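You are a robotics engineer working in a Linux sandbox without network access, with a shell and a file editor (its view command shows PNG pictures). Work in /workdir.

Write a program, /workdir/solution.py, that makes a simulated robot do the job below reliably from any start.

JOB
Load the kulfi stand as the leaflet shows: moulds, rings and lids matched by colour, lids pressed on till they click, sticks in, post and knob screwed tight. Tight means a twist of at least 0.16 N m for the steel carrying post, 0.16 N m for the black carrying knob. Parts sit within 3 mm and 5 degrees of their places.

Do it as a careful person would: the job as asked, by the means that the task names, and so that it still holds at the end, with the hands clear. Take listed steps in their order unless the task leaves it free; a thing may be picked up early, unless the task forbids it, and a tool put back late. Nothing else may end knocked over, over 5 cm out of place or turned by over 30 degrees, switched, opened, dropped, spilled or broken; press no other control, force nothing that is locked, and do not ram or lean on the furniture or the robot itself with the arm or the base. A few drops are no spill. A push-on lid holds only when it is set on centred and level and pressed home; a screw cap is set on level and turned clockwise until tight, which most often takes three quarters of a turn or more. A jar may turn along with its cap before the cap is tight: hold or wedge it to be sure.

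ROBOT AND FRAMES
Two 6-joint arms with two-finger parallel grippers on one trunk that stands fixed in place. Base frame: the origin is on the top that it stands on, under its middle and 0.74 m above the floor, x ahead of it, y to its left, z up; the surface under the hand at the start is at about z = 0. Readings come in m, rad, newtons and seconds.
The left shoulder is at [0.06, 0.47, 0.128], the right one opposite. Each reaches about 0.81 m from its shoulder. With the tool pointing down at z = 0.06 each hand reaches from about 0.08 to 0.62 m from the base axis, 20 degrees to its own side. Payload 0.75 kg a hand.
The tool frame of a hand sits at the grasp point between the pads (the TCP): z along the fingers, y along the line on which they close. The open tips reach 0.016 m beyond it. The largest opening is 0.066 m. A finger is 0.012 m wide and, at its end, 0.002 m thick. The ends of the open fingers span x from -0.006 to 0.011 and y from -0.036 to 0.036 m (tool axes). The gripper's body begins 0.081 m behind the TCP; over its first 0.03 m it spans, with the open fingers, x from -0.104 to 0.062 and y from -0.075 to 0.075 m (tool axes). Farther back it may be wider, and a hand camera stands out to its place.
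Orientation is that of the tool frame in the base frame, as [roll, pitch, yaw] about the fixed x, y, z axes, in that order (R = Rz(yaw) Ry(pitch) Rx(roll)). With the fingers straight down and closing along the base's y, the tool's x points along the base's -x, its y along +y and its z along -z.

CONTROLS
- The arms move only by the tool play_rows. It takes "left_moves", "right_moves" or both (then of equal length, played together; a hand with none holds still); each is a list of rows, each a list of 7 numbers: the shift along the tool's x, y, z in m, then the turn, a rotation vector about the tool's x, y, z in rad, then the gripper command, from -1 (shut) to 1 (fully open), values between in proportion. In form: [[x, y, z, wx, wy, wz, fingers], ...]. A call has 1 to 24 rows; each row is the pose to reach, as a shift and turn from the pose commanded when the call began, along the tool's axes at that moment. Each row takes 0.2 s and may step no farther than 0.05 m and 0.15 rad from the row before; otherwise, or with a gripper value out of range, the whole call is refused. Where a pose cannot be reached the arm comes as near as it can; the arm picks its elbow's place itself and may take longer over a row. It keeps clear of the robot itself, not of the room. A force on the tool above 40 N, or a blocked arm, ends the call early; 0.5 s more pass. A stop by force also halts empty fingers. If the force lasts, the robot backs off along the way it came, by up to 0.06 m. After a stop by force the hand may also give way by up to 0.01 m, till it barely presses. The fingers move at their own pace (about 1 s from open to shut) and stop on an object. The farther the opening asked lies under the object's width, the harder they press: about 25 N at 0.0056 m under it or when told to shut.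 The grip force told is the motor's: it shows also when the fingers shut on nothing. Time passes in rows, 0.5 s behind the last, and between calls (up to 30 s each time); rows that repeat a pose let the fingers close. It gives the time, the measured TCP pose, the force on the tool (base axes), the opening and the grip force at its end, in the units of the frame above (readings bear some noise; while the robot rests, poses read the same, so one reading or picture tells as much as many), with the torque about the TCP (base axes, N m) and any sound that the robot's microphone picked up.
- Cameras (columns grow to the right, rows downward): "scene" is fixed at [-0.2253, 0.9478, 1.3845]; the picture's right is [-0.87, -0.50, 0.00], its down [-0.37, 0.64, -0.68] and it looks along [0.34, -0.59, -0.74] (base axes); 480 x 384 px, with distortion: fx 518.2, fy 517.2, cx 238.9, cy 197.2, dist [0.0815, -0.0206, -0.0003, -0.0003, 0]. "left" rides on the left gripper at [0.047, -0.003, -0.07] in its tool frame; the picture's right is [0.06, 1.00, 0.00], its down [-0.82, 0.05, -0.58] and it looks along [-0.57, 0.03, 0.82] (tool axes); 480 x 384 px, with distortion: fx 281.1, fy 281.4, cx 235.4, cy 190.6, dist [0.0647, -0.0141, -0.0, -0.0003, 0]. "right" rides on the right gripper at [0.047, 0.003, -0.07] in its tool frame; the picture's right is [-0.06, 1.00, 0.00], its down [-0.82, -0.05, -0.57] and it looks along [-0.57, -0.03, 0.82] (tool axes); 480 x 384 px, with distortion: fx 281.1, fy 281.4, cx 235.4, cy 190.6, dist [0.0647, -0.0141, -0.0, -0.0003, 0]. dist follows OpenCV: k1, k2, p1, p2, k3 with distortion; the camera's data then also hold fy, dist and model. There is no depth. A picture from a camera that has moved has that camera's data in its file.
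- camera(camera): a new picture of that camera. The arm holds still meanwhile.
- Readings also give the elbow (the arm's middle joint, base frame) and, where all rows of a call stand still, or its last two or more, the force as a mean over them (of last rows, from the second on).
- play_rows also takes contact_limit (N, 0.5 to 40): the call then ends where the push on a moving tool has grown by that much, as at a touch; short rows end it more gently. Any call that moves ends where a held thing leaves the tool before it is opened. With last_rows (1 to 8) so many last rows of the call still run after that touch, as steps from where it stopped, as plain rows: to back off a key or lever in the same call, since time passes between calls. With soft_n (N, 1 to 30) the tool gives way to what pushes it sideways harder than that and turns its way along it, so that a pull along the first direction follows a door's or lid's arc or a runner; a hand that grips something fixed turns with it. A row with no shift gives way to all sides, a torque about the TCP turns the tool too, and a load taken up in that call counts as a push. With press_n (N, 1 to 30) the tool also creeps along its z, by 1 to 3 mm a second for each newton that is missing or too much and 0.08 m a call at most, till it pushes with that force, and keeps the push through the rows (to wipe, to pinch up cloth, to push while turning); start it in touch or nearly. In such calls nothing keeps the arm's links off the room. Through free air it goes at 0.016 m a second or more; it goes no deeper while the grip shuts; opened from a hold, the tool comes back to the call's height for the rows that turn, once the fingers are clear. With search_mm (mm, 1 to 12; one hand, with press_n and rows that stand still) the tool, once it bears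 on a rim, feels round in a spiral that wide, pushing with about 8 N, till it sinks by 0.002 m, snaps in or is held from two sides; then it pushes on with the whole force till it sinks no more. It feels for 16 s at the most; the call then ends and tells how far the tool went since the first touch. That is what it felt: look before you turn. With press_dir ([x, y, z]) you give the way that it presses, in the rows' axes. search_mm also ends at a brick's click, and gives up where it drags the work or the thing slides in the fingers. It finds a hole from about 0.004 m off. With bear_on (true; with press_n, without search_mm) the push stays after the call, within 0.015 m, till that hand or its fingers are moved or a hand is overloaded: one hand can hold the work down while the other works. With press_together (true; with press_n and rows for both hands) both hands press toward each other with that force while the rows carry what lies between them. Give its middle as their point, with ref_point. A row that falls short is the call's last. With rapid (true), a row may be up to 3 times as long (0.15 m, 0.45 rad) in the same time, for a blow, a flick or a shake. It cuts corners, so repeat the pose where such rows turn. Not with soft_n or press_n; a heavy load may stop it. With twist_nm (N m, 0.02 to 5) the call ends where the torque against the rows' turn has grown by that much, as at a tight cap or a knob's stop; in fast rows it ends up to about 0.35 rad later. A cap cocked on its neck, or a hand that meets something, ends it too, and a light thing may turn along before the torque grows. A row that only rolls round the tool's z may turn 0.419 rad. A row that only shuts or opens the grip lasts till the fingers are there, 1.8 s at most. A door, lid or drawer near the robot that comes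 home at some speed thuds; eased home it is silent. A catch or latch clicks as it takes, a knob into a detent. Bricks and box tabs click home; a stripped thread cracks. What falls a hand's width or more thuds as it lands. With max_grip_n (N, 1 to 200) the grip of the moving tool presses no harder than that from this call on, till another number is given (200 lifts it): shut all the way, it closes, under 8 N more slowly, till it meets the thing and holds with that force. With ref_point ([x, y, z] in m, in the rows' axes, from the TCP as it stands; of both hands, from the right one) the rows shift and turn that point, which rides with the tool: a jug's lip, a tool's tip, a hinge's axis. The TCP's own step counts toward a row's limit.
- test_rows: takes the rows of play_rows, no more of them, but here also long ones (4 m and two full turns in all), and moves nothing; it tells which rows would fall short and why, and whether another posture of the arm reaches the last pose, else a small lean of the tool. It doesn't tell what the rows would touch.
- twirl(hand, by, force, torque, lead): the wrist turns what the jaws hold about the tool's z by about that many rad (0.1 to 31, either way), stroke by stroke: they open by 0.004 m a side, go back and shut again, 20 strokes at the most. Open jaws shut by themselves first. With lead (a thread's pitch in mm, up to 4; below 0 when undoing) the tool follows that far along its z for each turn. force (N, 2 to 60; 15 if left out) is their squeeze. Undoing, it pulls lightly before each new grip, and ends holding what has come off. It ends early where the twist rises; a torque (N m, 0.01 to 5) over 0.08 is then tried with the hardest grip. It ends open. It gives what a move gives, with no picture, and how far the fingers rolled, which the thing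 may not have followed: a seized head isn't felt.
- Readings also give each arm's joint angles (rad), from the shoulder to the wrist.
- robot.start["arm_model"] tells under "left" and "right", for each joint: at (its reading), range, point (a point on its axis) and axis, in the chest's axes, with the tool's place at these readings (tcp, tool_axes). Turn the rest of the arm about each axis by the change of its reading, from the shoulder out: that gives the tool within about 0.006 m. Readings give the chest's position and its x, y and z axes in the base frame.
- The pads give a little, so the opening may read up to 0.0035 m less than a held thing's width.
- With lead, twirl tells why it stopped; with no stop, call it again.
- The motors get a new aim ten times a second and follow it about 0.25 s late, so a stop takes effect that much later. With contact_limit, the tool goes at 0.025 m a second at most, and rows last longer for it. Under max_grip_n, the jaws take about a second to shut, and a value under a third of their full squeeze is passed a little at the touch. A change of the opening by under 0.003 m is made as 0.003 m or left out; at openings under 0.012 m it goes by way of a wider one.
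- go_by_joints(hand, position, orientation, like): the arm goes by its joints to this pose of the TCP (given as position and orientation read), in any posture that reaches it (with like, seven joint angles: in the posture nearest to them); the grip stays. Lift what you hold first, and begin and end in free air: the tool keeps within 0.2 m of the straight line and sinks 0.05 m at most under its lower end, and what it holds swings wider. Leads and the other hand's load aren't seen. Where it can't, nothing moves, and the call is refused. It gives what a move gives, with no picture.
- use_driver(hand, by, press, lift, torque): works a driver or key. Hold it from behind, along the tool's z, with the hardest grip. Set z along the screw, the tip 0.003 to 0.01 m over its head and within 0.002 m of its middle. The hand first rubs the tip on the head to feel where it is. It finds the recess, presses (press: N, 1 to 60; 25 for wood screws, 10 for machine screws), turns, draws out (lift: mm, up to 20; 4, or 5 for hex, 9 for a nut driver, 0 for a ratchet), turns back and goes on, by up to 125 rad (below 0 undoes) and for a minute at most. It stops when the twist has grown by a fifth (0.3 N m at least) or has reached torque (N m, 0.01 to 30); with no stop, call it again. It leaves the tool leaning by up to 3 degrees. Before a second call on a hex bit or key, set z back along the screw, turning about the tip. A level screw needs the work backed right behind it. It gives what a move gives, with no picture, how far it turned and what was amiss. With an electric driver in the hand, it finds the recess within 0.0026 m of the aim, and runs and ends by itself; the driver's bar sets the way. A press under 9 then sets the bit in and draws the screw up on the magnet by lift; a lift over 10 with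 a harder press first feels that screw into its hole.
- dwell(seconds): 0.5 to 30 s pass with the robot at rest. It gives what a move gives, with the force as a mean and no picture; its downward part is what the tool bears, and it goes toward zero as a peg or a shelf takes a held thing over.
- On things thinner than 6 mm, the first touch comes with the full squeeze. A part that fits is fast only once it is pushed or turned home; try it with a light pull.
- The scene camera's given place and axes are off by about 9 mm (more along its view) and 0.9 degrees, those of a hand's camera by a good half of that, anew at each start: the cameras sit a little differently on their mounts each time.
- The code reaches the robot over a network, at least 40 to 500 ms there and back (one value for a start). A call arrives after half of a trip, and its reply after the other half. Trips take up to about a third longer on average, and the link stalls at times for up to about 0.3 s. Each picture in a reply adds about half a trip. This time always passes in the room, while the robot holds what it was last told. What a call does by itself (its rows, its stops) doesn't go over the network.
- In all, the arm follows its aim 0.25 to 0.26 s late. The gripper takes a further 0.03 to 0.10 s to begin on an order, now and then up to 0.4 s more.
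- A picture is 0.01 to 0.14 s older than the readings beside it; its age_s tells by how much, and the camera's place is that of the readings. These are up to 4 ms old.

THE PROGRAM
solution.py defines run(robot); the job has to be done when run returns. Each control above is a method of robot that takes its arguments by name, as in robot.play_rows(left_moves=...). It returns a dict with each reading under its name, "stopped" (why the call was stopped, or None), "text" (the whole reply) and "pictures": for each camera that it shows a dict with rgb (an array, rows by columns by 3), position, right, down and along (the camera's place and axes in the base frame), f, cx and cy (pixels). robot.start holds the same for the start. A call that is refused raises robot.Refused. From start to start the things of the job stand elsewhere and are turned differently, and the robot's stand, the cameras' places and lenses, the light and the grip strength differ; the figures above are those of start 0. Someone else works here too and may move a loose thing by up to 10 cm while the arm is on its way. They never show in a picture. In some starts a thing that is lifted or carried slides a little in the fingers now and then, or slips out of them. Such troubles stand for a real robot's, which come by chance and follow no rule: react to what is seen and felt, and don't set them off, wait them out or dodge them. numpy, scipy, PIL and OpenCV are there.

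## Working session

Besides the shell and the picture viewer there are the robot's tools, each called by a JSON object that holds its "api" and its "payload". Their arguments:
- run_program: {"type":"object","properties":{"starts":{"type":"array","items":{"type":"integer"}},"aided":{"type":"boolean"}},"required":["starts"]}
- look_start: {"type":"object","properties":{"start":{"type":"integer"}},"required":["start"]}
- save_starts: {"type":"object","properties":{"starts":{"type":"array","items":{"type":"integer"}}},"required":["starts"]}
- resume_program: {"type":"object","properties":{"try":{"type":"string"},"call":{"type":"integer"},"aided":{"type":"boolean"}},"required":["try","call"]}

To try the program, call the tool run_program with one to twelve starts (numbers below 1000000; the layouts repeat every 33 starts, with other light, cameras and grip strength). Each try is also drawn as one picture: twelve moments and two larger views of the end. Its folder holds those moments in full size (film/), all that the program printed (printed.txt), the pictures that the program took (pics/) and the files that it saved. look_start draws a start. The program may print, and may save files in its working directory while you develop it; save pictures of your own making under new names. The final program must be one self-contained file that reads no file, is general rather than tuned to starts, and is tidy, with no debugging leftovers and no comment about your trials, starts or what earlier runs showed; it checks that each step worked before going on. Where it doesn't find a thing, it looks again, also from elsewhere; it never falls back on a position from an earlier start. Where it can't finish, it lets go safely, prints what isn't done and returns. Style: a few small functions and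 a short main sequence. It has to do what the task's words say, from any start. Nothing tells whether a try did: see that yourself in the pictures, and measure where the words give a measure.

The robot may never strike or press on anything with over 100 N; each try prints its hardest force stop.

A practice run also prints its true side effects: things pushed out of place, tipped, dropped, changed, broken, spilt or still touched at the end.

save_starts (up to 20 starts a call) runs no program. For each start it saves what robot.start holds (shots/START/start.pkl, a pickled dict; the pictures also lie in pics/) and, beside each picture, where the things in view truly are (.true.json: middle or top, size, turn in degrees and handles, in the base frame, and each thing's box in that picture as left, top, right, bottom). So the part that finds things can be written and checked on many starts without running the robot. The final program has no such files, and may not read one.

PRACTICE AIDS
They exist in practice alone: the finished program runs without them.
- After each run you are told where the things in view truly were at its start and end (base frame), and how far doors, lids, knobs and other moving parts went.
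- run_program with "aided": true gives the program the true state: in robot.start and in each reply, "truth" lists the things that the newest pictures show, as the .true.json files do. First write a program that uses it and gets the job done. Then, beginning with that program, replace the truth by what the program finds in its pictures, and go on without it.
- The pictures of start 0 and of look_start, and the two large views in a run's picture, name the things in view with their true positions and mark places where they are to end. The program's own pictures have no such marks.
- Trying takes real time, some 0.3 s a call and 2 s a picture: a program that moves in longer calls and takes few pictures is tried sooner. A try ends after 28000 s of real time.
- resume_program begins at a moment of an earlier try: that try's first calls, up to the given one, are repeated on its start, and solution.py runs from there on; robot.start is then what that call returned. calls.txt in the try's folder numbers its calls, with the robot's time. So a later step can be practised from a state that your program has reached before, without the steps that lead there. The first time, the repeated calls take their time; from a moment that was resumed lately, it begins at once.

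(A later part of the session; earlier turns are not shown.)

```bash
cd /workdir && awk '$1>=280 && $1<=330' runs/032_start264/notes.txt | cut -c1-150 | sed -e 's/  */ /g'; awk '$1>=603 && $1<=668' runs/032_start264/notes.txt | cut -c1-150 | sed -e 's/  */ /g'; grep calib runs/032_start264/notes.txt | cut -c1-300
```

```text
 280 measure blue lid 56 1.0 [ 0.1 -0.5 0.9 -0. 0. -0. ] [ 0.3377 -0.4071 0.0008]
 282 measure blue lid 52 0.93 [-0.3 0.1 0.6 -0. 0. -0. ] [ 0.3375 -0.4071 0.0014]
 283 settle take [ 1.2 -0.3 0.5]
 284 grip 0.0479 33.2
 287 in hand blue lid 1 35 0.88 [ 0.5 -0.2 1. 2.2 4.1 -0. ] w 0.0479
 287 measure blue mould 87 0.94 [-2.8 -0.7 -1.1 -0. -0. 0. ] [0.3409 0.062 0.0079]
 290 in hand blue lid 1 25 0.89 [-0.4 -0. 0.2 0.5 -3.3 -0. ] w 0.0479
 290 measure blue mould 120 0.88 [-2.7 -0.7 -0.8 -0. -0. -0. ] [0.3409 0.0619 0.0082]
 290 settle bring [-0.3 0.5 0. ] 13.4
 291 sink [-1. 1.9 6.6] z 104.4 [2.2 4.8 7.9]
 292 sink [-0.4 2.3 8.2] z 104.6 [0.6 1.4 7.2]
 294 TROUBLE it did not go in
 294 ===== blue lid clock 497.5 real 1063 cpu 94
 296 in hand blue lid 1 35 0.88 [ 0.7 0.2 -0.5 -2. 5.8 -0. ] w 0.0479
 296 measure blue mould 90 0.94 [-2.6 -1. -0.9 -0. -0. -0. ] [0.3406 0.0618 0.0081]
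 299 in hand blue lid 1 25 0.93 [-0.6 -0.2 0.3 1.8 -0.8 0. ] w 0.0479
 299 measure blue mould 117 0.84 [-2.7 -0.9 -0.9 -0. -0. 0. ] [0.3407 0.0619 0.008 ]
 301 settle bring [0.3 0.3 0. ] 13.1
 302 sink [-1. 0.7 6.5] z 104.4 [-2.2 -3.9 3.7]
 303 sink [0. 1.7 7.8] z 104.2 [1.9 2.8 9.1]
 305 TROUBLE it did not go in
 305 ===== blue lid clock 513.7 real 1080 cpu 95
 307 in hand blue lid 1 36 0.9 [ 0.5 0.1 -0.2 -1.8 8.2 0. ] w 0.0479
 307 measure blue mould 94 0.97 [-3.1 -0.8 -1. -0. -0. -0. ] [0.3408 0.0623 0.008 ]
 310 in hand blue lid 1 26 0.93 [-0.6 -0.1 0.3 -0.2 -2.9 -0. ] w 0.0479
 310 measure blue mould 125 0.88 [-3.1 -0.8 -0.8 -0. -0. 0. ] [0.3408 0.0623 0.0081]
 311 settle bring [-0.3 0.5 0. ] 13.1
 312 sink [-0.2 2.2 7.2] z 105.1 [-3.5 -6.5 3.4]
 313 sink [0.6 2.9 8.2] z 104.5 [-4.7 -9.7 4.1]
 315 TROUBLE it did not go in
 315 ===== blue lid clock 528.7 real 1095 cpu 96
 317 in hand blue lid 9 35 0.88 [ 0.8 0.1 -0.5 -0.6 12.3 -0. ] w 0.0479
 317 measure blue mould 93 0.95 [-3.2 -0.9 -1.1 -0. -0. -0. ] [0.3407 0.0624 0.0078]
 320 in hand blue lid 1 24 0.86 [-0.6 -0.1 0.3 1.7 -1.6 0. ] w 0.0479
 320 measure blue mould 124 0.87 [-3.1 -0.9 -1. -0. -0. -0. ] [0.3407 0.0623 0.008 ]
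 323 settle bring [-0.2 0.4 0. ] 13.4
 324 sink [ 0.3 -0. -0.3] z 97.6 [-2.1 -4.3 0.8]
 325 press [340.8 61.8 114.3] [-3.3 -6.4 2.8]
 326 press [341.2 62.6 113.9] [0.7 0.9 7.5]
 327 press [341.3 62.5 113.6] [ 2.5 1.7 11.2]
 328 ! play_rows None {'heard': 'snap'}
 328 press [341.4 61.8 112.7] [-1.6 -4.6 11.4]
 328 release [ 1.1 -0.4 -0.5] vs nominal [-0.7 1.1 -0.5]
 604 measure post 44 0.92 [ 0.3 -0.4 0.3 -0. -0. -0. ] [0.4751 0.3743 0.006 ]
 608 settle take [-0.2 -0.3 -0.5]
 609 grip 0.0248 32.7
 612 in hand post 9 55 0.81 [-0.2 0.2 0.8 2.7 13.9 -0. ] w 0.0248
 612 stand True 1 124 0.57 [-0.7 0.3 0.1 -0.1 0. -6. ] [ 0.3427 -0.008 0.0001] yaw -1.566
 615 in hand post 9 47 0.75 [ -1.9 -0.1 1.5 1.7 -19.1 0. ] w 0.0248
 615 stand True 1 204 0.57 [ 0.2 0.2 0.1 -0.2 0.2 1.1] [ 0.3429 -0.0082 0.0001] yaw -1.565
 616 settle bring [ 0.1 -0.2 0. ] 12.1
 617 sink [ 2.1 -3.2 6.5] z 71.1 [ 1. -1.1 4.2]
 618 sink [ 2.5 -3.8 7.9] z 71.0 [-2.8 5.6 3.6]
 620 TROUBLE it did not go in
 620 ===== post clock 1009.1 real 1567 cpu 124
 622 in hand post 9 54 0.87 [ 1.8 0.2 -1.4 -3.9 34.4 0. ] w 0.0248
 622 stand True 1 123 0.56 [-0.1 -0. 0.1 -0.2 0.1 -0.7] [ 0.3429 -0.0082 0.0001] yaw -1.565
 625 in hand post 9 47 0.8 [ -1.7 -0.2 1.2 2.6 -19.4 0. ] w 0.0248
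 625 stand True 1 209 0.58 [ 0.1 -0.2 -0. -0.5 0.1 -0.3] [ 0.3427 -0.0083 -0. ] yaw -1.566
 630 settle bring [-0.8 0.2 0. ] 6.9
 631 sink [ 0.4 -2.6 6.7] z 71.3 [-2.8 2.6 -1.1]
 632 sink [ 0.6 -2.4 7.6] z 70.7 [-1.6 1.7 1.3]
 634 TROUBLE it did not go in
 634 ===== post clock 1031.8 real 1594 cpu 127
 636 in hand post 9 50 0.85 [ 1.7 0.2 -1.2 -3.3 32.2 0. ] w 0.0248
 636 stand True 1 128 0.58 [-0.3 0.1 0. -0.1 0. -0.6] [ 0.3428 -0.008 0. ] yaw -1.566
 639 in hand post 9 45 0.79 [ 0. 0.1 -0. -0.1 -0.4 -0. ] w 0.0248
 639 stand True 1 214 0.59 [ 0.3 0.1 0.1 -0.4 0.1 1.4] [ 0.3428 -0.0083 0.0001] yaw -1.565
 645 settle bring [-0.8 -0. 0. ] 9.4
 646 sink [ 2.1 -1.4 4.9] z 69.6 [-4.3 4.3 -0.1]
 647 sink [ 2. -1.3 6.3] z 69.5 [-3.9 7.7 2.5]
 649 TROUBLE it did not go in
 649 ===== post clock 1054.2 real 1621 cpu 131
 651 in hand post 1 51 0.86 [ 0. -0. -0. -1.3 1.8 0. ] w 0.0248
 651 stand True 1 119 0.57 [-0. 0.1 0. -0.2 0. -1. ] [ 0.3429 -0.0083 0. ] yaw -1.566
 654 in hand post 9 44 0.77 [ -1.8 -0.1 1.3 2.2 -20.5 0. ] w 0.0248
 654 stand True 1 203 0.57 [-0. -0.1 0.2 -0.4 0.1 0.7] [ 0.3429 -0.0083 0.0002] yaw -1.565
 656 settle bring [0.5 0.2 0. ] 10.2
 657 sink [ 0.5 -0.6 1.5] z 66.3 [ 0.7 -1.1 2. ]
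 658 sink [1.1 0.5 1.7] z 60.4 [-2.4 4.3 -0.9]
 661 CHECKPOINT post_on
 661 screw left 0.1 2.2
 661 screw right 0.0 5.4
 664 stand True 1 174 0.51 [-1.5 -0.8 -0.4 -0.2 -0.2 2.3] [ 0.3421 -0.0068 -0.0004] yaw -1.563
 667 stand True 1 145 0.52 [ 1.4 0.2 -0.2 0.1 -0.1 3.6] [ 0.3423 -0.0083 -0.0002] yaw -1.559
  21 calib [ 0.3392 -0.0105] [2.5 2.9 3.1 4.1 2.  1.6 2.6 4.7 2.4 1.8 0.6] [  0.3   1.3  -0.7  -7.   17.  -28.5  -2.1   8.   13.5   1.1  -5.   -2.8]
  42 calib [ 0.3421 -0.0079] [2.6 4.1 3.9 4.6 2.1 1.4 2.3 4.2 2.1 2.  1.2 2.3 2.7 6.4 3.6 3.  2.5 4.  5.1 1.7 1.8 1.5] [-10.2  -6.4   2.1  58.1 -13.1  99.5  -4.1  -2.8  -6.7  -1.3   5.1   0.9]
```

{"api": "run_program", "payload": {"starts": [313,327,310,314,316,318,319,322,298,299,300,301]}}

```text
start 313: the program ran to its end; ended at 2081 s after 1243 calls; force stops 0; side effects: none; picture: runs/033_start313/film.png
truly, at the start (base frame, m): kulfi stand middle [0.409, -0.032, 0.034], turned 75.0 degrees; red kulfi mould middle [0.37, 0.145, 0.054], turned -90.0 degrees; kulfi stick middle [0.459, -0.25, 0.051], turned -88.0 degrees; yellow kulfi mould middle [0.182, 0.268, 0.048], turned -55.0 degrees; kulfi stick middle [0.462, -0.305, 0.051], turned -88.0 degrees; green kulfi mould middle [0.445, 0.145, 0.054], turned -90.0 degrees; kulfi stick middle [0.464, -0.36, 0.051], turned -88.0 degrees; blue kulfi mould middle [0.153, 0.066, 0.048], turned 179.0 degrees; kulfi stick middle [0.519, -0.248, 0.051], turned -88.0 degrees; orange kulfi mould middle [0.334, 0.278, 0.048], turned 41.0 degrees; kulfi stick middle [0.521, -0.303, 0.051], turned -88.0 degrees; purple kulfi mould middle [0.445, 0.225, 0.054], turned -90.0 degrees; kulfi stick middle [0.524, -0.358, 0.051], turned -88.0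 degrees; red mould lid middle [0.343, -0.293, 0.007], turned 117.0 degrees; yellow mould lid middle [0.209, -0.35, 0.007], turned -154.0 degrees; green mould lid middle [0.207, -0.068, 0.007], turned 147.0 degrees
truly, at the end (base frame, m): kulfi stand middle [0.408, -0.037, 0.034], turned 73.0 degrees; red kulfi mould middle [0.429, 0.028, 0.056], turned -98.0 degrees; kulfi stick middle [0.474, -0.022, 0.101], turned -73.0 degrees; yellow kulfi mould middle [0.362, 0.013, 0.056], turned -74.0 degrees; kulfi stick middle [0.429, 0.028, 0.101], turned -57.0 degrees; green kulfi mould middle [0.342, -0.052, 0.056], turned -132.0 degrees; kulfi stick middle [0.362, 0.013, 0.101], turned -47.0 degrees; blue kulfi mould middle [0.387, -0.102, 0.056], turned 147.0 degrees; kulfi stick middle [0.387, -0.102, 0.101], turned -67.0 degrees; orange kulfi mould middle [0.453, -0.087, 0.056], turned -47.0 degrees; kulfi stick middle [0.342, -0.052, 0.101], turned -50.0 degrees; purple kulfi mould middle [0.474, -0.022, 0.056], turned -115.0 degrees; red mould lid middle [0.429, 0.028, 0.101], turned 121.0 degrees; yellow mould lid middle [0.362, 0.013, 0.101], turned -135.0 degrees; green mould lid middle [0.342, -0.052, 0.101], turned 158.0 degrees; blue mould lid middle [0.387, -0.102, 0.101], turned -73.0 degrees
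1243 calls; it did not go in; it did not go in; it did not go in

start 327: the program ran to its end; ended at 1728 s after 838 calls; force stops 0; side effects: none; picture: runs/033_start327/film.png
truly, at the start (base frame, m): kulfi stand middle [0.385, -0.04, 0.034], turned -109.0 degrees; red kulfi mould middle [0.391, 0.143, 0.054], turned -90.0 degrees; kulfi stick middle [0.46, -0.269, 0.051], turned -101.0 degrees; yellow kulfi mould middle [0.204, 0.246, 0.048], turned 147.0 degrees; kulfi stick middle [0.449, -0.323, 0.051], turned -101.0 degrees; green kulfi mould middle [0.466, 0.142, 0.054], turned -90.0 degrees; kulfi stick middle [0.439, -0.377, 0.051], turned -101.0 degrees; blue kulfi mould middle [0.203, 0.137, 0.048], turned 132.0 degrees; kulfi stick middle [0.519, -0.28, 0.051], turned -101.0 degrees; orange kulfi mould middle [0.341, 0.303, 0.048], turned 43.0 degrees; kulfi stick middle [0.508, -0.334, 0.051], turned -101.0 degrees; purple kulfi mould middle [0.467, 0.222, 0.054], turned -90.0 degrees; kulfi stick middle [0.498, -0.388, 0.051], turned -101.0 degrees; red mould lid middle [0.354, -0.341, 0.007], turned -77.0 degrees; yellow mould lid middle [0.17, -0.369, 0.007], turned -105.0 degrees; green mould lid middle [0.149, -0.138, 0.007], turned -64.0 degrees
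truly, at the end (base frame, m): kulfi stand middle [0.385, -0.044, 0.034], turned -112.0 degrees; red kulfi mould middle [0.36, -0.108, 0.056], turned -157.0 degrees; yellow kulfi mould middle [0.428, -0.098, 0.056], turned 88.0 degrees; kulfi stick middle [0.452, -0.034, 0.101], turned -79.0 degrees; green kulfi mould middle [0.453, -0.034, 0.056], turned -89.0 degrees; blue kulfi mould middle [0.41, 0.019, 0.056], turned 143.0 degrees; kulfi stick middle [0.361, -0.108, 0.101], turned -74.0 degrees; orange kulfi mould middle [0.343, 0.009, 0.056], turned 13.0 degrees; purple kulfi mould middle [0.318, -0.054, 0.056], turned -127.0 degrees; red mould lid middle [0.36, -0.108, 0.101], turned -55.0 degrees; yellow mould lid middle [0.428, -0.098, 0.101], turned -96.0 degrees; green mould lid middle [0.453, -0.034, 0.101], turned -55.0 degrees; blue mould lid middle [0.41, 0.019, 0.101], turned -71.0 degrees; orange mould lid middle [0.343, 0.009, 0.101], turned -45.0 degrees; steel carrying post middle [0.385, -0.044, 0.112], turned -161.0 degrees; black carrying knob middle [0.385, -0.044, 0.17], turned -115.0 degrees
838 calls;

start 310: the program ran to its end; ended at 1376 s after 842 calls; force stops 0; side effects: none; picture: runs/033_start310/film.png
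truly, at the start (base frame, m): kulfi stand middle [0.39, 0.074, 0.034], turned 175.0 degrees; red kulfi mould middle [0.444, 0.24, 0.054], turned -91.0 degrees; kulfi stick middle [0.477, -0.111, 0.051], turned -91.0 degrees; yellow kulfi mould middle [0.252, 0.349, 0.048], turned -131.0 degrees; kulfi stick middle [0.476, -0.166, 0.051], turned -91.0 degrees; green kulfi mould middle [0.519, 0.238, 0.054], turned -91.0 degrees; kulfi stick middle [0.475, -0.221, 0.051], turned -91.0 degrees; blue kulfi mould middle [0.183, 0.131, 0.048], turned -161.0 degrees; kulfi stick middle [0.537, -0.112, 0.051], turned -91.0 degrees; orange kulfi mould middle [0.446, 0.32, 0.054], turned -91.0 degrees; kulfi stick middle [0.536, -0.167, 0.051], turned -91.0 degrees; purple kulfi mould middle [0.521, 0.318, 0.054], turned -91.0 degrees; kulfi stick middle [0.535, -0.222, 0.051], turned -91.0 degrees; red mould lid middle [0.34, -0.215, 0.007], turned -82.0 degrees; yellow mould lid middle [0.329, -0.333, 0.007], turned 27.0 degrees; green mould lid middle [0.225, 0.001, 0.007], turned -18.0 degrees
truly, at the end (base frame, m): kulfi stand middle [0.389, 0.085, 0.034], turned 179.0 degrees; red kulfi mould middle [0.322, 0.086, 0.056], turned -113.0 degrees; kulfi stick middle [0.355, 0.026, 0.101], turned -69.0 degrees; yellow kulfi mould middle [0.354, 0.026, 0.056], turned -153.0 degrees; kulfi stick middle [0.457, 0.084, 0.101], turned -67.0 degrees; green kulfi mould middle [0.422, 0.025, 0.056], turned -128.0 degrees; kulfi stick middle [0.425, 0.142, 0.101], turned -80.0 degrees; blue kulfi mould middle [0.457, 0.084, 0.056], turned -171.0 degrees; kulfi stick middle [0.422, 0.025, 0.101], turned -67.0 degrees; orange kulfi mould middle [0.425, 0.142, 0.056], turned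 -110.0 degrees; kulfi stick middle [0.322, 0.087, 0.101], turned -56.0 degrees; purple kulfi mould middle [0.357, 0.145, 0.056], turned -135.0 degrees; kulfi stick middle [0.357, 0.145, 0.101], turned -70.0 degrees; red mould lid middle [0.322, 0.086, 0.101], turned -69.0 degrees; yellow mould lid middle [0.354, 0.026, 0.101], turned 64.0 degrees; green mould lid middle [0.422, 0.025, 0.101], turned -48.0 degrees
842 calls; it did not go in; it did not go in

start 314: the program ran to its end; ended at 1662 s after 1044 calls; force stops 0; side effects: none; picture: runs/033_start314/film.png
truly, at the start (base frame, m): kulfi stand middle [0.403, 0.035, 0.034], turned -89.0 degrees; red kulfi mould middle [0.398, 0.167, 0.048], turned 97.0 degrees; kulfi stick middle [0.48, -0.115, 0.051], turned -91.0 degrees; yellow kulfi mould middle [0.14, 0.344, 0.048], turned 95.0 degrees; kulfi stick middle [0.48, -0.17, 0.051], turned -91.0 degrees; green kulfi mould middle [0.464, 0.23, 0.054], turned -84.0 degrees; kulfi stick middle [0.479, -0.225, 0.051], turned -91.0 degrees; blue kulfi mould middle [0.315, 0.215, 0.054], turned -84.0 degrees; kulfi stick middle [0.54, -0.115, 0.051], turned -91.0 degrees; orange kulfi mould middle [0.382, 0.302, 0.054], turned -84.0 degrees; kulfi stick middle [0.54, -0.17, 0.051], turned -91.0 degrees; purple kulfi mould middle [0.456, 0.31, 0.054], turned -84.0 degrees; kulfi stick middle [0.539, -0.225, 0.051], turned -91.0 degrees; red mould lid middle [0.357, -0.24, 0.007], turned -81.0 degrees; yellow mould lid middle [0.282, -0.388, 0.007], turned -151.0 degrees; green mould lid middle [0.179, -0.067, 0.007], turned -113.0 degrees
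truly, at the end (base frame, m): kulfi stand middle [0.403, 0.035, 0.034], turned -89.0 degrees; red kulfi mould middle [0.405, -0.034, 0.056], turned 85.0 degrees; kulfi stick middle [0.344, 0.068, 0.101], turned -67.0 degrees; yellow kulfi mould middle [0.462, 0.002, 0.056], turned 102.0 degrees; kulfi stick middle [0.462, 0.001, 0.101], turned -68.0 degrees; green kulfi mould middle [0.461, 0.07, 0.056], turned -100.0 degrees; kulfi stick middle [0.46, 0.07, 0.101], turned -88.0 degrees; blue kulfi mould middle [0.401, 0.103, 0.056], turned -85.0 degrees; kulfi stick middle [0.345, -0.001, 0.101], turned -66.0 degrees; orange kulfi mould middle [0.344, 0.068, 0.056], turned -111.0 degrees; kulfi stick middle [0.405, -0.034, 0.101], turned -72.0 degrees; purple kulfi mould middle [0.345, 0.0, 0.056], turned -121.0 degrees; kulfi stick middle [0.402, 0.103, 0.101], turned -66.0 degrees; red mould lid middle [0.405, -0.034, 0.101], turned -67.0 degrees; yellow mould lid middle [0.462, 0.002, 0.101], turned -156.0 degrees; green mould lid middle [0.461, 0.07, 0.101], turned -84.0 degrees
1044 calls; it did not go in; it did not go in

start 316: the program ran to its end; ended at 1429 s after 835 calls; force stops 0; side effects: none; picture: runs/033_start316/film.png
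truly, at the start (base frame, m): kulfi stand middle [0.344, -0.016, 0.034], turned -90.0 degrees; red kulfi mould middle [0.326, 0.125, 0.048], turned 94.0 degrees; kulfi stick middle [0.428, -0.191, 0.051], turned -88.0 degrees; yellow kulfi mould middle [0.239, 0.28, 0.054], turned -91.0 degrees; kulfi stick middle [0.429, -0.246, 0.051], turned -88.0 degrees; green kulfi mould middle [0.388, 0.198, 0.054], turned -91.0 degrees; kulfi stick middle [0.431, -0.301, 0.051], turned -88.0 degrees; blue kulfi mould middle [0.136, 0.072, 0.048], turned 13.0 degrees; kulfi stick middle [0.488, -0.189, 0.051], turned -88.0 degrees; orange kulfi mould middle [0.314, 0.279, 0.054], turned -91.0 degrees; kulfi stick middle [0.489, -0.244, 0.051], turned -88.0 degrees; purple kulfi mould middle [0.389, 0.278, 0.054], turned -91.0 degrees; kulfi stick middle [0.491, -0.299, 0.051], turned -88.0 degrees; red mould lid middle [0.347, -0.195, 0.007], turned -81.0 degrees; yellow mould lid middle [0.256, -0.424, 0.007], turned -76.0 degrees; blue mould lid middle [0.166, -0.352, 0.007], turned 12.0 degrees
truly, at the end (base frame, m): kulfi stand middle [0.345, -0.019, 0.034], turned -91.0 degrees; red kulfi mould middle [0.343, -0.087, 0.056], turned 79.0 degrees; kulfi stick middle [0.403, -0.055, 0.101], turned -71.0 degrees; kulfi stick middle [0.346, 0.049, 0.101], turned -62.0 degrees; green kulfi mould middle [0.405, 0.014, 0.056], turned -104.0 degrees; kulfi stick middle [0.405, 0.014, 0.101], turned -60.0 degrees; blue kulfi mould middle [0.346, 0.05, 0.056], turned 37.0 degrees; kulfi stick middle [0.285, -0.052, 0.101], turned -64.0 degrees; orange kulfi mould middle [0.287, 0.016, 0.056], turned -118.0 degrees; kulfi stick middle [0.343, -0.087, 0.101], turned -64.0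 degrees; purple kulfi mould middle [0.286, -0.052, 0.056], turned -128.0 degrees; kulfi stick middle [0.286, 0.016, 0.101], turned -45.0 degrees; red mould lid middle [0.343, -0.087, 0.101], turned -55.0 degrees; yellow mould lid middle [0.403, -0.054, 0.101], turned -41.0 degrees; green mould lid middle [0.405, 0.014, 0.101], turned -28.0 degrees; blue mould lid middle [0.346, 0.05, 0.101], turned 67.0 degrees
835 calls;

start 318: the program ran to its end; ended at 1985 s after 1147 calls; force stops 0; side effects: none; picture: runs/033_start318/film.png
truly, at the start (base frame, m): kulfi stand middle [0.365, -0.015, 0.034], turned -89.0 degrees; red kulfi mould middle [0.334, 0.185, 0.054], turned -85.0 degrees; kulfi stick middle [0.442, -0.176, 0.051], turned -92.0 degrees; yellow kulfi mould middle [0.07, 0.203, 0.048], turned -179.0 degrees; kulfi stick middle [0.44, -0.231, 0.051], turned -92.0 degrees; green kulfi mould middle [0.409, 0.191, 0.054], turned -85.0 degrees; kulfi stick middle [0.438, -0.286, 0.051], turned -92.0 degrees; blue kulfi mould middle [0.247, 0.126, 0.048], turned -168.0 degrees; kulfi stick middle [0.502, -0.178, 0.051], turned -92.0 degrees; orange kulfi mould middle [0.329, 0.349, 0.048], turned -137.0 degrees; kulfi stick middle [0.5, -0.233, 0.051], turned -92.0 degrees; purple kulfi mould middle [0.402, 0.271, 0.054], turned -85.0 degrees; kulfi stick middle [0.497, -0.288, 0.051], turned -92.0 degrees; red mould lid middle [0.292, -0.237, 0.007], turned -78.0 degrees; yellow mould lid middle [0.14, -0.281, 0.007], turned -154.0 degrees; green mould lid middle [0.103, -0.082, 0.007], turned -40.0 degrees
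truly, at the end (base frame, m): kulfi stand middle [0.365, -0.017, 0.034], turned -90.0 degrees; red kulfi mould middle [0.365, -0.086, 0.056], turned -143.0 degrees; kulfi stick middle [0.425, -0.051, 0.101], turned -79.0 degrees; kulfi stick middle [0.365, 0.049, 0.101], turned -65.0 degrees; green kulfi mould middle [0.424, 0.018, 0.056], turned -97.0 degrees; kulfi stick middle [0.425, 0.018, 0.101], turned -71.0 degrees; blue kulfi mould middle [0.365, 0.05, 0.056], turned -164.0 degrees; kulfi stick middle [0.306, -0.052, 0.101], turned -63.0 degrees; orange kulfi mould middle [0.306, 0.016, 0.056], turned -175.0 degrees; kulfi stick middle [0.366, -0.086, 0.101], turned -74.0 degrees; purple kulfi mould middle [0.306, -0.052, 0.056], turned -122.0 degrees; kulfi stick middle [0.306, 0.015, 0.101], turned -53.0 degrees; red mould lid middle [0.365, -0.086, 0.101], turned -72.0 degrees; yellow mould lid middle [0.425, -0.052, 0.101], turned -171.0 degrees; green mould lid middle [0.424, 0.018, 0.101], turned 29.0 degrees; blue mould lid middle [0.365, 0.05, 0.101], turned -53.0 degrees
1147 calls; it did not go in; it did not go in; it did not go in; it has been moved

start 319: the program ran to its end; ended at 1405 s after 854 calls; force stops 0; side effects: none; picture: runs/033_start319/film.png
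truly, at the start (base frame, m): kulfi stand middle [0.317, -0.047, 0.034], turned 17.0 degrees; red kulfi mould middle [0.395, 0.133, 0.054], turned -88.0 degrees; kulfi stick middle [0.49, -0.229, 0.051], turned -99.0 degrees; yellow kulfi mould middle [0.317, 0.21, 0.054], turned -88.0 degrees; kulfi stick middle [0.482, -0.284, 0.051], turned -99.0 degrees; green kulfi mould middle [0.47, 0.136, 0.054], turned -88.0 degrees; kulfi stick middle [0.474, -0.338, 0.051], turned -99.0 degrees; blue kulfi mould middle [0.082, 0.097, 0.048], turned -25.0 degrees; kulfi stick middle [0.55, -0.238, 0.051], turned -99.0 degrees; orange kulfi mould middle [0.346, 0.3, 0.048], turned 71.0 degrees; kulfi stick middle [0.542, -0.293, 0.051], turned -99.0 degrees; purple kulfi mould middle [0.467, 0.216, 0.054], turned -88.0 degrees; kulfi stick middle [0.533, -0.347, 0.051], turned -99.0 degrees; red mould lid middle [0.366, -0.307, 0.007], turned -98.0 degrees; yellow mould lid middle [0.164, -0.342, 0.007], turned 89.0 degrees; green mould lid middle [0.231, -0.223, 0.007], turned -95.0 degrees
truly, at the end (base frame, m): kulfi stand middle [0.315, -0.048, 0.034], turned 18.0 degrees; red kulfi mould middle [0.38, -0.027, 0.056], turned -99.0 degrees; kulfi stick middle [0.3, -0.115, 0.101], turned -69.0 degrees; yellow kulfi mould middle [0.329, 0.018, 0.056], turned -100.0 degrees; kulfi stick middle [0.25, -0.07, 0.101], turned -58.0 degrees; green kulfi mould middle [0.264, -0.003, 0.056], turned -114.0 degrees; kulfi stick middle [0.366, -0.094, 0.101], turned -67.0 degrees; blue kulfi mould middle [0.25, -0.07, 0.056], turned -41.0 degrees; kulfi stick middle [0.264, -0.003, 0.101], turned -57.0 degrees; orange kulfi mould middle [0.3, -0.114, 0.056], turned 54.0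 degrees; kulfi stick middle [0.38, -0.028, 0.101], turned -68.0 degrees; purple kulfi mould middle [0.366, -0.094, 0.056], turned -165.0 degrees; kulfi stick middle [0.328, 0.018, 0.101], turned -53.0 degrees; red mould lid middle [0.38, -0.027, 0.101], turned -37.0 degrees; yellow mould lid middle [0.329, 0.018, 0.101], turned 102.0 degrees; green mould lid middle [0.264, -0.003, 0.101], turned -84.0 degrees
854 calls; it did not go in; it did not go in; it did not go in

start 322: the program ran to its end; ended at 1475 s after 938 calls; force stops 0; side effects: none; picture: runs/033_start322/film.png
truly, at the start (base frame, m): kulfi stand middle [0.37, -0.05, 0.034], turned -90.0 degrees; red kulfi mould middle [0.374, 0.153, 0.054], turned -92.0 degrees; kulfi stick middle [0.465, -0.248, 0.051], turned -94.0 degrees; yellow kulfi mould middle [0.141, 0.126, 0.048], turned -98.0 degrees; kulfi stick middle [0.461, -0.302, 0.051], turned -94.0 degrees; green kulfi mould middle [0.511, -0.001, 0.048], turned -97.0 degrees; kulfi stick middle [0.457, -0.357, 0.051], turned -94.0 degrees; kulfi stick middle [0.524, -0.252, 0.051], turned -94.0 degrees; orange kulfi mould middle [0.378, 0.233, 0.054], turned -92.0 degrees; kulfi stick middle [0.52, -0.307, 0.051], turned -94.0 degrees; purple kulfi mould middle [0.453, 0.23, 0.054], turned -92.0 degrees; kulfi stick middle [0.516, -0.362, 0.051], turned -94.0 degrees; red mould lid middle [0.336, -0.29, 0.007], turned 85.0 degrees; yellow mould lid middle [0.145, -0.329, 0.007], turned 84.0 degrees; green mould lid middle [0.213, -0.174, 0.007], turned 142.0 degrees; blue mould lid middle [0.211, -0.405, 0.007], turned -109.0 degrees
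truly, at the end (base frame, m): kulfi stand middle [0.367, -0.051, 0.034], turned -89.0 degrees; red kulfi mould middle [0.368, -0.118, 0.056], turned -152.0 degrees; kulfi stick middle [0.426, -0.083, 0.101], turned -75.0 degrees; yellow kulfi mould middle [0.426, -0.083, 0.056], turned -96.0 degrees; kulfi stick middle [0.364, 0.018, 0.101], turned -60.0 degrees; green kulfi mould middle [0.424, -0.015, 0.056], turned -97.0 degrees; kulfi stick middle [0.425, -0.016, 0.101], turned -57.0 degrees; blue kulfi mould middle [0.364, 0.017, 0.056], turned -92.0 degrees; kulfi stick middle [0.308, -0.086, 0.101], turned -66.0 degrees; orange kulfi mould middle [0.307, -0.018, 0.056], turned -118.0 degrees; kulfi stick middle [0.368, -0.118, 0.101], turned -69.0 degrees; purple kulfi mould middle [0.308, -0.086, 0.056], turned -126.0 degrees; kulfi stick middle [0.306, -0.018, 0.101], turned -38.0 degrees; red mould lid middle [0.368, -0.118, 0.101], turned 66.0 degrees; yellow mould lid middle [0.426, -0.083, 0.101], turned 72.0 degrees; green mould lid middle [0.424, -0.015, 0.101], turned 128.0 degrees
938 calls; it did not go in; it did not go in; it did not go in; it did not go in

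start 298: the program ran to its end; ended at 1736 s after 1018 calls; force stops 0; side effects: none; picture: runs/033_start298/film.png
truly, at the start (base frame, m): kulfi stand middle [0.378, 0.005, 0.034], turned -95.0 degrees; red kulfi mould middle [0.327, 0.181, 0.054], turned -91.0 degrees; kulfi stick middle [0.387, -0.19, 0.051], turned -80.0 degrees; yellow kulfi mould middle [0.11, 0.292, 0.048], turned 72.0 degrees; kulfi stick middle [0.396, -0.244, 0.051], turned -80.0 degrees; green kulfi mould middle [0.402, 0.18, 0.054], turned -91.0 degrees; kulfi stick middle [0.405, -0.299, 0.051], turned -80.0 degrees; blue kulfi mould middle [0.206, 0.06, 0.048], turned -62.0 degrees; kulfi stick middle [0.446, -0.18, 0.051], turned -80.0 degrees; orange kulfi mould middle [0.329, 0.261, 0.054], turned -91.0 degrees; kulfi stick middle [0.455, -0.234, 0.051], turned -80.0 degrees; purple kulfi mould middle [0.404, 0.26, 0.054], turned -91.0 degrees; kulfi stick middle [0.465, -0.289, 0.051], turned -80.0 degrees; red mould lid middle [0.297, -0.247, 0.007], turned -90.0 degrees; yellow mould lid middle [0.196, -0.325, 0.007], turned 61.0 degrees; green mould lid middle [0.103, -0.032, 0.007], turned -79.0 degrees
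truly, at the end (base frame, m): kulfi stand middle [0.378, 0.005, 0.034], turned -95.0 degrees; red kulfi mould middle [0.371, -0.063, 0.056], turned -70.0 degrees; yellow kulfi mould middle [0.434, -0.035, 0.056], turned 23.0 degrees; kulfi stick middle [0.441, 0.033, 0.101], turned -61.0 degrees; green kulfi mould middle [0.44, 0.033, 0.056], turned -100.0 degrees; blue kulfi mould middle [0.384, 0.072, 0.056], turned -42.0 degrees; kulfi stick middle [0.371, -0.064, 0.101], turned -69.0 degrees; kulfi stick middle [0.316, -0.024, 0.101], turned -50.0 degrees; purple kulfi mould middle [0.316, -0.024, 0.056], turned -123.0 degrees; kulfi stick middle [0.434, -0.036, 0.101], turned -52.0 degrees; red mould lid middle [0.371, -0.063, 0.101], turned -134.0 degrees; yellow mould lid middle [0.434, -0.035, 0.101], turned 62.0 degrees; green mould lid middle [0.44, 0.033, 0.101], turned 59.0 degrees; purple mould lid middle [0.316, -0.024, 0.101], turned -90.0 degrees; steel carrying post middle [0.378, 0.005, 0.112], turned -144.0 degrees; black carrying knob middle [0.378, 0.005, 0.171], turned -132.0 degrees
1018 calls; it did not go in

start 299: the program ran to its end; ended at 2694 s after 1444 calls; force stops 0; side effects: none; picture: runs/033_start299/film.png
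truly, at the start (base frame, m): kulfi stand middle [0.343, 0.055, 0.034], turned 0.0 degrees; red kulfi mould middle [0.417, 0.229, 0.054], turned -98.0 degrees; kulfi stick middle [0.462, -0.106, 0.051], turned -102.0 degrees; yellow kulfi mould middle [0.232, 0.382, 0.048], turned -167.0 degrees; kulfi stick middle [0.451, -0.16, 0.051], turned -102.0 degrees; green kulfi mould middle [0.491, 0.217, 0.054], turned -98.0 degrees; kulfi stick middle [0.44, -0.214, 0.051], turned -102.0 degrees; blue kulfi mould middle [0.218, 0.24, 0.048], turned -105.0 degrees; kulfi stick middle [0.52, -0.119, 0.051], turned -102.0 degrees; orange kulfi mould middle [0.25, 0.309, 0.048], turned -152.0 degrees; kulfi stick middle [0.509, -0.172, 0.051], turned -102.0 degrees; purple kulfi mould middle [0.503, 0.297, 0.054], turned -98.0 degrees; kulfi stick middle [0.498, -0.226, 0.051], turned -102.0 degrees; red mould lid middle [0.268, -0.226, 0.007], turned -60.0 degrees; green mould lid middle [0.17, -0.092, 0.007], turned 168.0 degrees; blue mould lid middle [0.406, -0.319, 0.007], turned -104.0 degrees
truly, at the end (base frame, m): kulfi stand middle [0.343, 0.055, 0.034], turned 0.0 degrees; red kulfi mould middle [0.411, 0.055, 0.056], turned -131.0 degrees; kulfi stick middle [0.276, 0.055, 0.101], turned -76.0 degrees; yellow kulfi mould middle [0.377, 0.114, 0.056], turned 171.0 degrees; kulfi stick middle [0.411, 0.055, 0.101], turned -87.0 degrees; green kulfi mould middle [0.309, 0.114, 0.056], turned -124.0 degrees; kulfi stick middle [0.378, 0.115, 0.101], turned -85.0 degrees; blue kulfi mould middle [0.276, 0.055, 0.056], turned -111.0 degrees; kulfi stick middle [0.31, -0.003, 0.101], turned -80.0 degrees; orange kulfi mould middle [0.31, -0.003, 0.056], turned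 -155.0 degrees; kulfi stick middle [0.377, -0.003, 0.101], turned -72.0 degrees; purple kulfi mould middle [0.377, -0.003, 0.056], turned -133.0 degrees; kulfi stick middle [0.309, 0.115, 0.101], turned -56.0 degrees; red mould lid middle [0.411, 0.055, 0.101], turned -70.0 degrees; yellow mould lid middle [0.377, 0.114, 0.101], turned -156.0 degrees; green mould lid middle [0.309, 0.114, 0.101], turned -168.0 degrees
Giving up (post: it is nowhere to be seen within reach).
Not in place: post, knob
Not tight: post, knob
1444 calls; it has left the fingers; it is nowhere to be seen within reach; it is nowhere to be seen within reach; it is nowhere to be seen within reach; it is nowhere to be seen within reach; it is nowhere to be seen within reach; it is nowhere to be seen within reach

start 300: the program ran to its end; ended at 1675 s after 792 calls; force stops 0; side effects: none; picture: runs/033_start300/film.png
truly, at the start (base frame, m): kulfi stand middle [0.361, 0.05, 0.034], turned -90.0 degrees; red kulfi mould middle [0.356, 0.192, 0.048], turned 151.0 degrees; kulfi stick middle [0.421, -0.137, 0.051], turned -68.0 degrees; yellow kulfi mould middle [0.141, 0.213, 0.048], turned -40.0 degrees; kulfi stick middle [0.442, -0.188, 0.051], turned -68.0 degrees; green kulfi mould middle [0.445, 0.245, 0.054], turned -90.0 degrees; kulfi stick middle [0.462, -0.239, 0.051], turned -68.0 degrees; blue kulfi mould middle [0.278, 0.191, 0.048], turned 69.0 degrees; kulfi stick middle [0.477, -0.115, 0.051], turned -68.0 degrees; orange kulfi mould middle [0.254, 0.413, 0.048], turned -150.0 degrees; kulfi stick middle [0.497, -0.166, 0.051], turned -68.0 degrees; purple kulfi mould middle [0.445, 0.325, 0.054], turned -90.0 degrees; kulfi stick middle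 [0.518, -0.217, 0.051], turned -68.0 degrees; red mould lid middle [0.346, -0.216, 0.007], turned -85.0 degrees; green mould lid middle [0.269, -0.098, 0.007], turned 24.0 degrees; blue mould lid middle [0.23, -0.368, 0.007], turned -4.0 degrees
truly, at the end (base frame, m): kulfi stand middle [0.357, 0.051, 0.034], turned -92.0 degrees; red kulfi mould middle [0.354, -0.017, 0.056], turned 134.0 degrees; kulfi stick middle [0.414, 0.015, 0.101], turned -55.0 degrees; yellow kulfi mould middle [0.414, 0.015, 0.056], turned -20.0 degrees; kulfi stick middle [0.354, -0.016, 0.101], turned -48.0 degrees; green kulfi mould middle [0.417, 0.082, 0.056], turned -89.0 degrees; kulfi stick middle [0.417, 0.082, 0.101], turned -59.0 degrees; blue kulfi mould middle [0.36, 0.119, 0.056], turned 66.0 degrees; kulfi stick middle [0.3, 0.087, 0.101], turned -41.0 degrees; orange kulfi mould middle [0.3, 0.087, 0.056], turned 168.0 degrees; kulfi stick middle [0.296, 0.019, 0.101], turned -41.0 degrees; purple kulfi mould middle [0.296, 0.019, 0.056], turned -134.0 degrees; kulfi stick middle [0.36, 0.119, 0.101], turned -53.0 degrees; red mould lid middle [0.354, -0.017, 0.101], turned -73.0 degrees; yellow mould lid middle [0.414, 0.015, 0.101], turned -21.0 degrees; green mould lid middle [0.417, 0.082, 0.101], turned 11.0 degrees
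792 calls; it did not go in

start 301: the program ran to its end; ended at 1456 s after 795 calls; force stops 0; side effects: none; picture: runs/033_start301/film.png
truly, at the start (base frame, m): kulfi stand middle [0.279, 0.042, 0.034], turned 179.0 degrees; red kulfi mould middle [0.31, 0.251, 0.054], turned -102.0 degrees; kulfi stick middle [0.362, -0.154, 0.051], turned -87.0 degrees; yellow kulfi mould middle [0.019, 0.29, 0.048], turned -106.0 degrees; kulfi stick middle [0.365, -0.209, 0.051], turned -87.0 degrees; green kulfi mould middle [0.384, 0.235, 0.054], turned -102.0 degrees; kulfi stick middle [0.368, -0.264, 0.051], turned -87.0 degrees; blue kulfi mould middle [0.107, 0.216, 0.048], turned -56.0 degrees; kulfi stick middle [0.421, -0.151, 0.051], turned -87.0 degrees; orange kulfi mould middle [0.327, 0.329, 0.054], turned -102.0 degrees; kulfi stick middle [0.424, -0.206, 0.051], turned -87.0 degrees; purple kulfi mould middle [0.401, 0.313, 0.054], turned -102.0 degrees; kulfi stick middle [0.427, -0.261, 0.051], turned -87.0 degrees; red mould lid middle [0.241, -0.224, 0.007], turned -96.0 degrees; yellow mould lid middle [0.029, -0.168, 0.007], turned 152.0 degrees; green mould lid middle [0.142, -0.115, 0.007], turned -107.0 degrees
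truly, at the end (base frame, m): kulfi stand middle [0.265, 0.045, 0.034], turned 171.0 degrees; red kulfi mould middle [0.198, 0.056, 0.056], turned -118.0 degrees; kulfi stick middle [0.331, 0.034, 0.101], turned -79.0 degrees; yellow kulfi mould middle [0.222, -0.008, 0.056], turned -63.0 degrees; kulfi stick middle [0.241, 0.108, 0.101], turned -60.0 degrees; green kulfi mould middle [0.288, -0.018, 0.056], turned -154.0 degrees; kulfi stick middle [0.308, 0.098, 0.101], turned -64.0 degrees; blue kulfi mould middle [0.331, 0.034, 0.056], turned -58.0 degrees; kulfi stick middle [0.222, -0.008, 0.101], turned -65.0 degrees; orange kulfi mould middle [0.308, 0.098, 0.056], turned -136.0 degrees; kulfi stick middle [0.288, -0.018, 0.101], turned -72.0 degrees; purple kulfi mould middle [0.241, 0.108, 0.056], turned -147.0 degrees; kulfi stick middle [0.198, 0.056, 0.101], turned -52.0 degrees; red mould lid middle [0.198, 0.056, 0.101], turned -83.0 degrees; yellow mould lid middle [0.222, -0.008, 0.101], turned 116.0 degrees; green mould lid middle [0.288, -0.018, 0.101], turned -149.0 degrees
795 calls; it did not go in; it did not go in
```

```bash
cd /workdir; sort -k4 -n v/mem.txt | tail -1; for r in runs/033*; do echo $r $(grep -h "tighten\|END" $r/notes.txt | awk '{print $2,$3,$4,$8}' | tr '\n' ' '); done; grep -A32 "CHECKPOINT Post" runs/033_start299/notes.txt | cut -c1-220 | sed -e 's/  */ /g'
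```

```text
21:35:44 Mem: 3984 2167 1450 13 621 1817 0.79 1.21 2.05 1/187 19824
runs/033_start298 tighten 0.2347 tighten 0.2427 END real 1972 217
runs/033_start299 END real 2319 217
runs/033_start300 tighten 0.275 tighten 0.2286 END real 1690 217
runs/033_start301 tighten 0.2656 tighten 0.3032 END real 1638 218
runs/033_start310 tighten 0.3124 tighten 0.2738 END real 1634 217
runs/033_start313 tighten 0.224 tighten 0.1288 tighten 0.1219 tighten 0.2369 END real 2449 217
runs/033_start314 tighten 0.2295 tighten 0.2337 END real 2012 217
runs/033_start316 tighten 0.2306 tighten 0.3028 END real 1563 218
runs/033_start318 tighten 0.2595 tighten 0.2202 END real 2400 217
runs/033_start319 tighten 0.2931 tighten 0.2637 END real 1580 217
runs/033_start322 tighten 0.2427 tighten 0.3245 END real 1707 218
runs/033_start327 tighten 0.3088 tighten 0.2407 END real 1761 217
 537 CHECKPOINT Post
 537 ===== post clock None real 1067 cpu 106
 537 plan post 0.0 left lean -0.0 turn -0.0 None
 540 measure post 44 0.92 [-0.3 0. 1.4 0. 0. -0. ] [0.3097 0.486 0.0059]
 542 measure post 46 0.96 [ 0.1 0.5 0.2 -0. 0. -0. ] [0.3099 0.4865 0.0061]
 544 settle take [ 0.4 -0.2 1.1]
 545 grip 0.0251 21.6
 548 TROUBLE it has left the fingers
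 548 ===== post clock None real 1082 cpu 106
 548 plan post 0.0 left lean -0.0 turn -0.0 None
 550 measure post 0 0.0 [0. 0. 0. 0. 0. 0.] [0.3099 0.4865 0.0061]
 596 survey scores post [0.23, 0.23, 0.09]
 596 survey scores knob [0.86, 0.27, 0.26]
 596 survey [('pos', [0.529, -0.105]), ('kno', [0.505, 0.435])]
 596 plan post 1.375 right lean 0.25 turn -0.0 [ 0.16 -0.018]
 599 measure post 0 0.0 [0. 0. 0. 0. 0. 0.] [ 0.529 -0.105 0.0045]
 599 plan post 1.375 right lean 0.25 turn -0.0 [ 0.16 -0.018]
 601 measure post 0 0.0 [0. 0. 0. 0. 0. 0.] [ 0.529 -0.105 0.0045]
 647 survey scores post [0.23, 0.13, 0.11]
 647 survey scores knob [0.79, 0.28, 0.26]
 647 survey [('pos', [0.508, -0.108]), ('kno', [0.505, 0.438])]
 647 plan post 1.3 right lean 0.2 turn -0.0 [ 0.16 -0.018]
 650 measure post 0 0.0 [0. 0. 0. 0. 0. 0.] [ 0.508 -0.108 0.0045]
 695 survey scores post [0.16, 0.14, 0.13]
 695 survey scores knob [0.83, 0.28, 0.27]
 695 survey [('pos', [0.538, -0.129]), ('kno', [0.502, 0.435])]
 695 plan post 1.3 right lean 0.2 turn -0.0 [ 0.148 -0.018]
 698 measure post 5 0.1 [ 2.1 -3. -0.4 0. 0. 0. ] [ 0.5401 -0.132 0.0041]
 698 TROUBLE it is nowhere to be seen within reach
 698 ===== post clock None real 1274 cpu 134
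 698 plan post 1.3 right lean 0.2 turn -0.0 [ 0.148 -0.018]
 700 measure post 5 0.1 [-0.4 -3.6 -0.1 0. 0. -0. ] [ 0.5376 -0.1326 0.0044]
 745 survey scores post [0.19, 0.15, 0.12]
```

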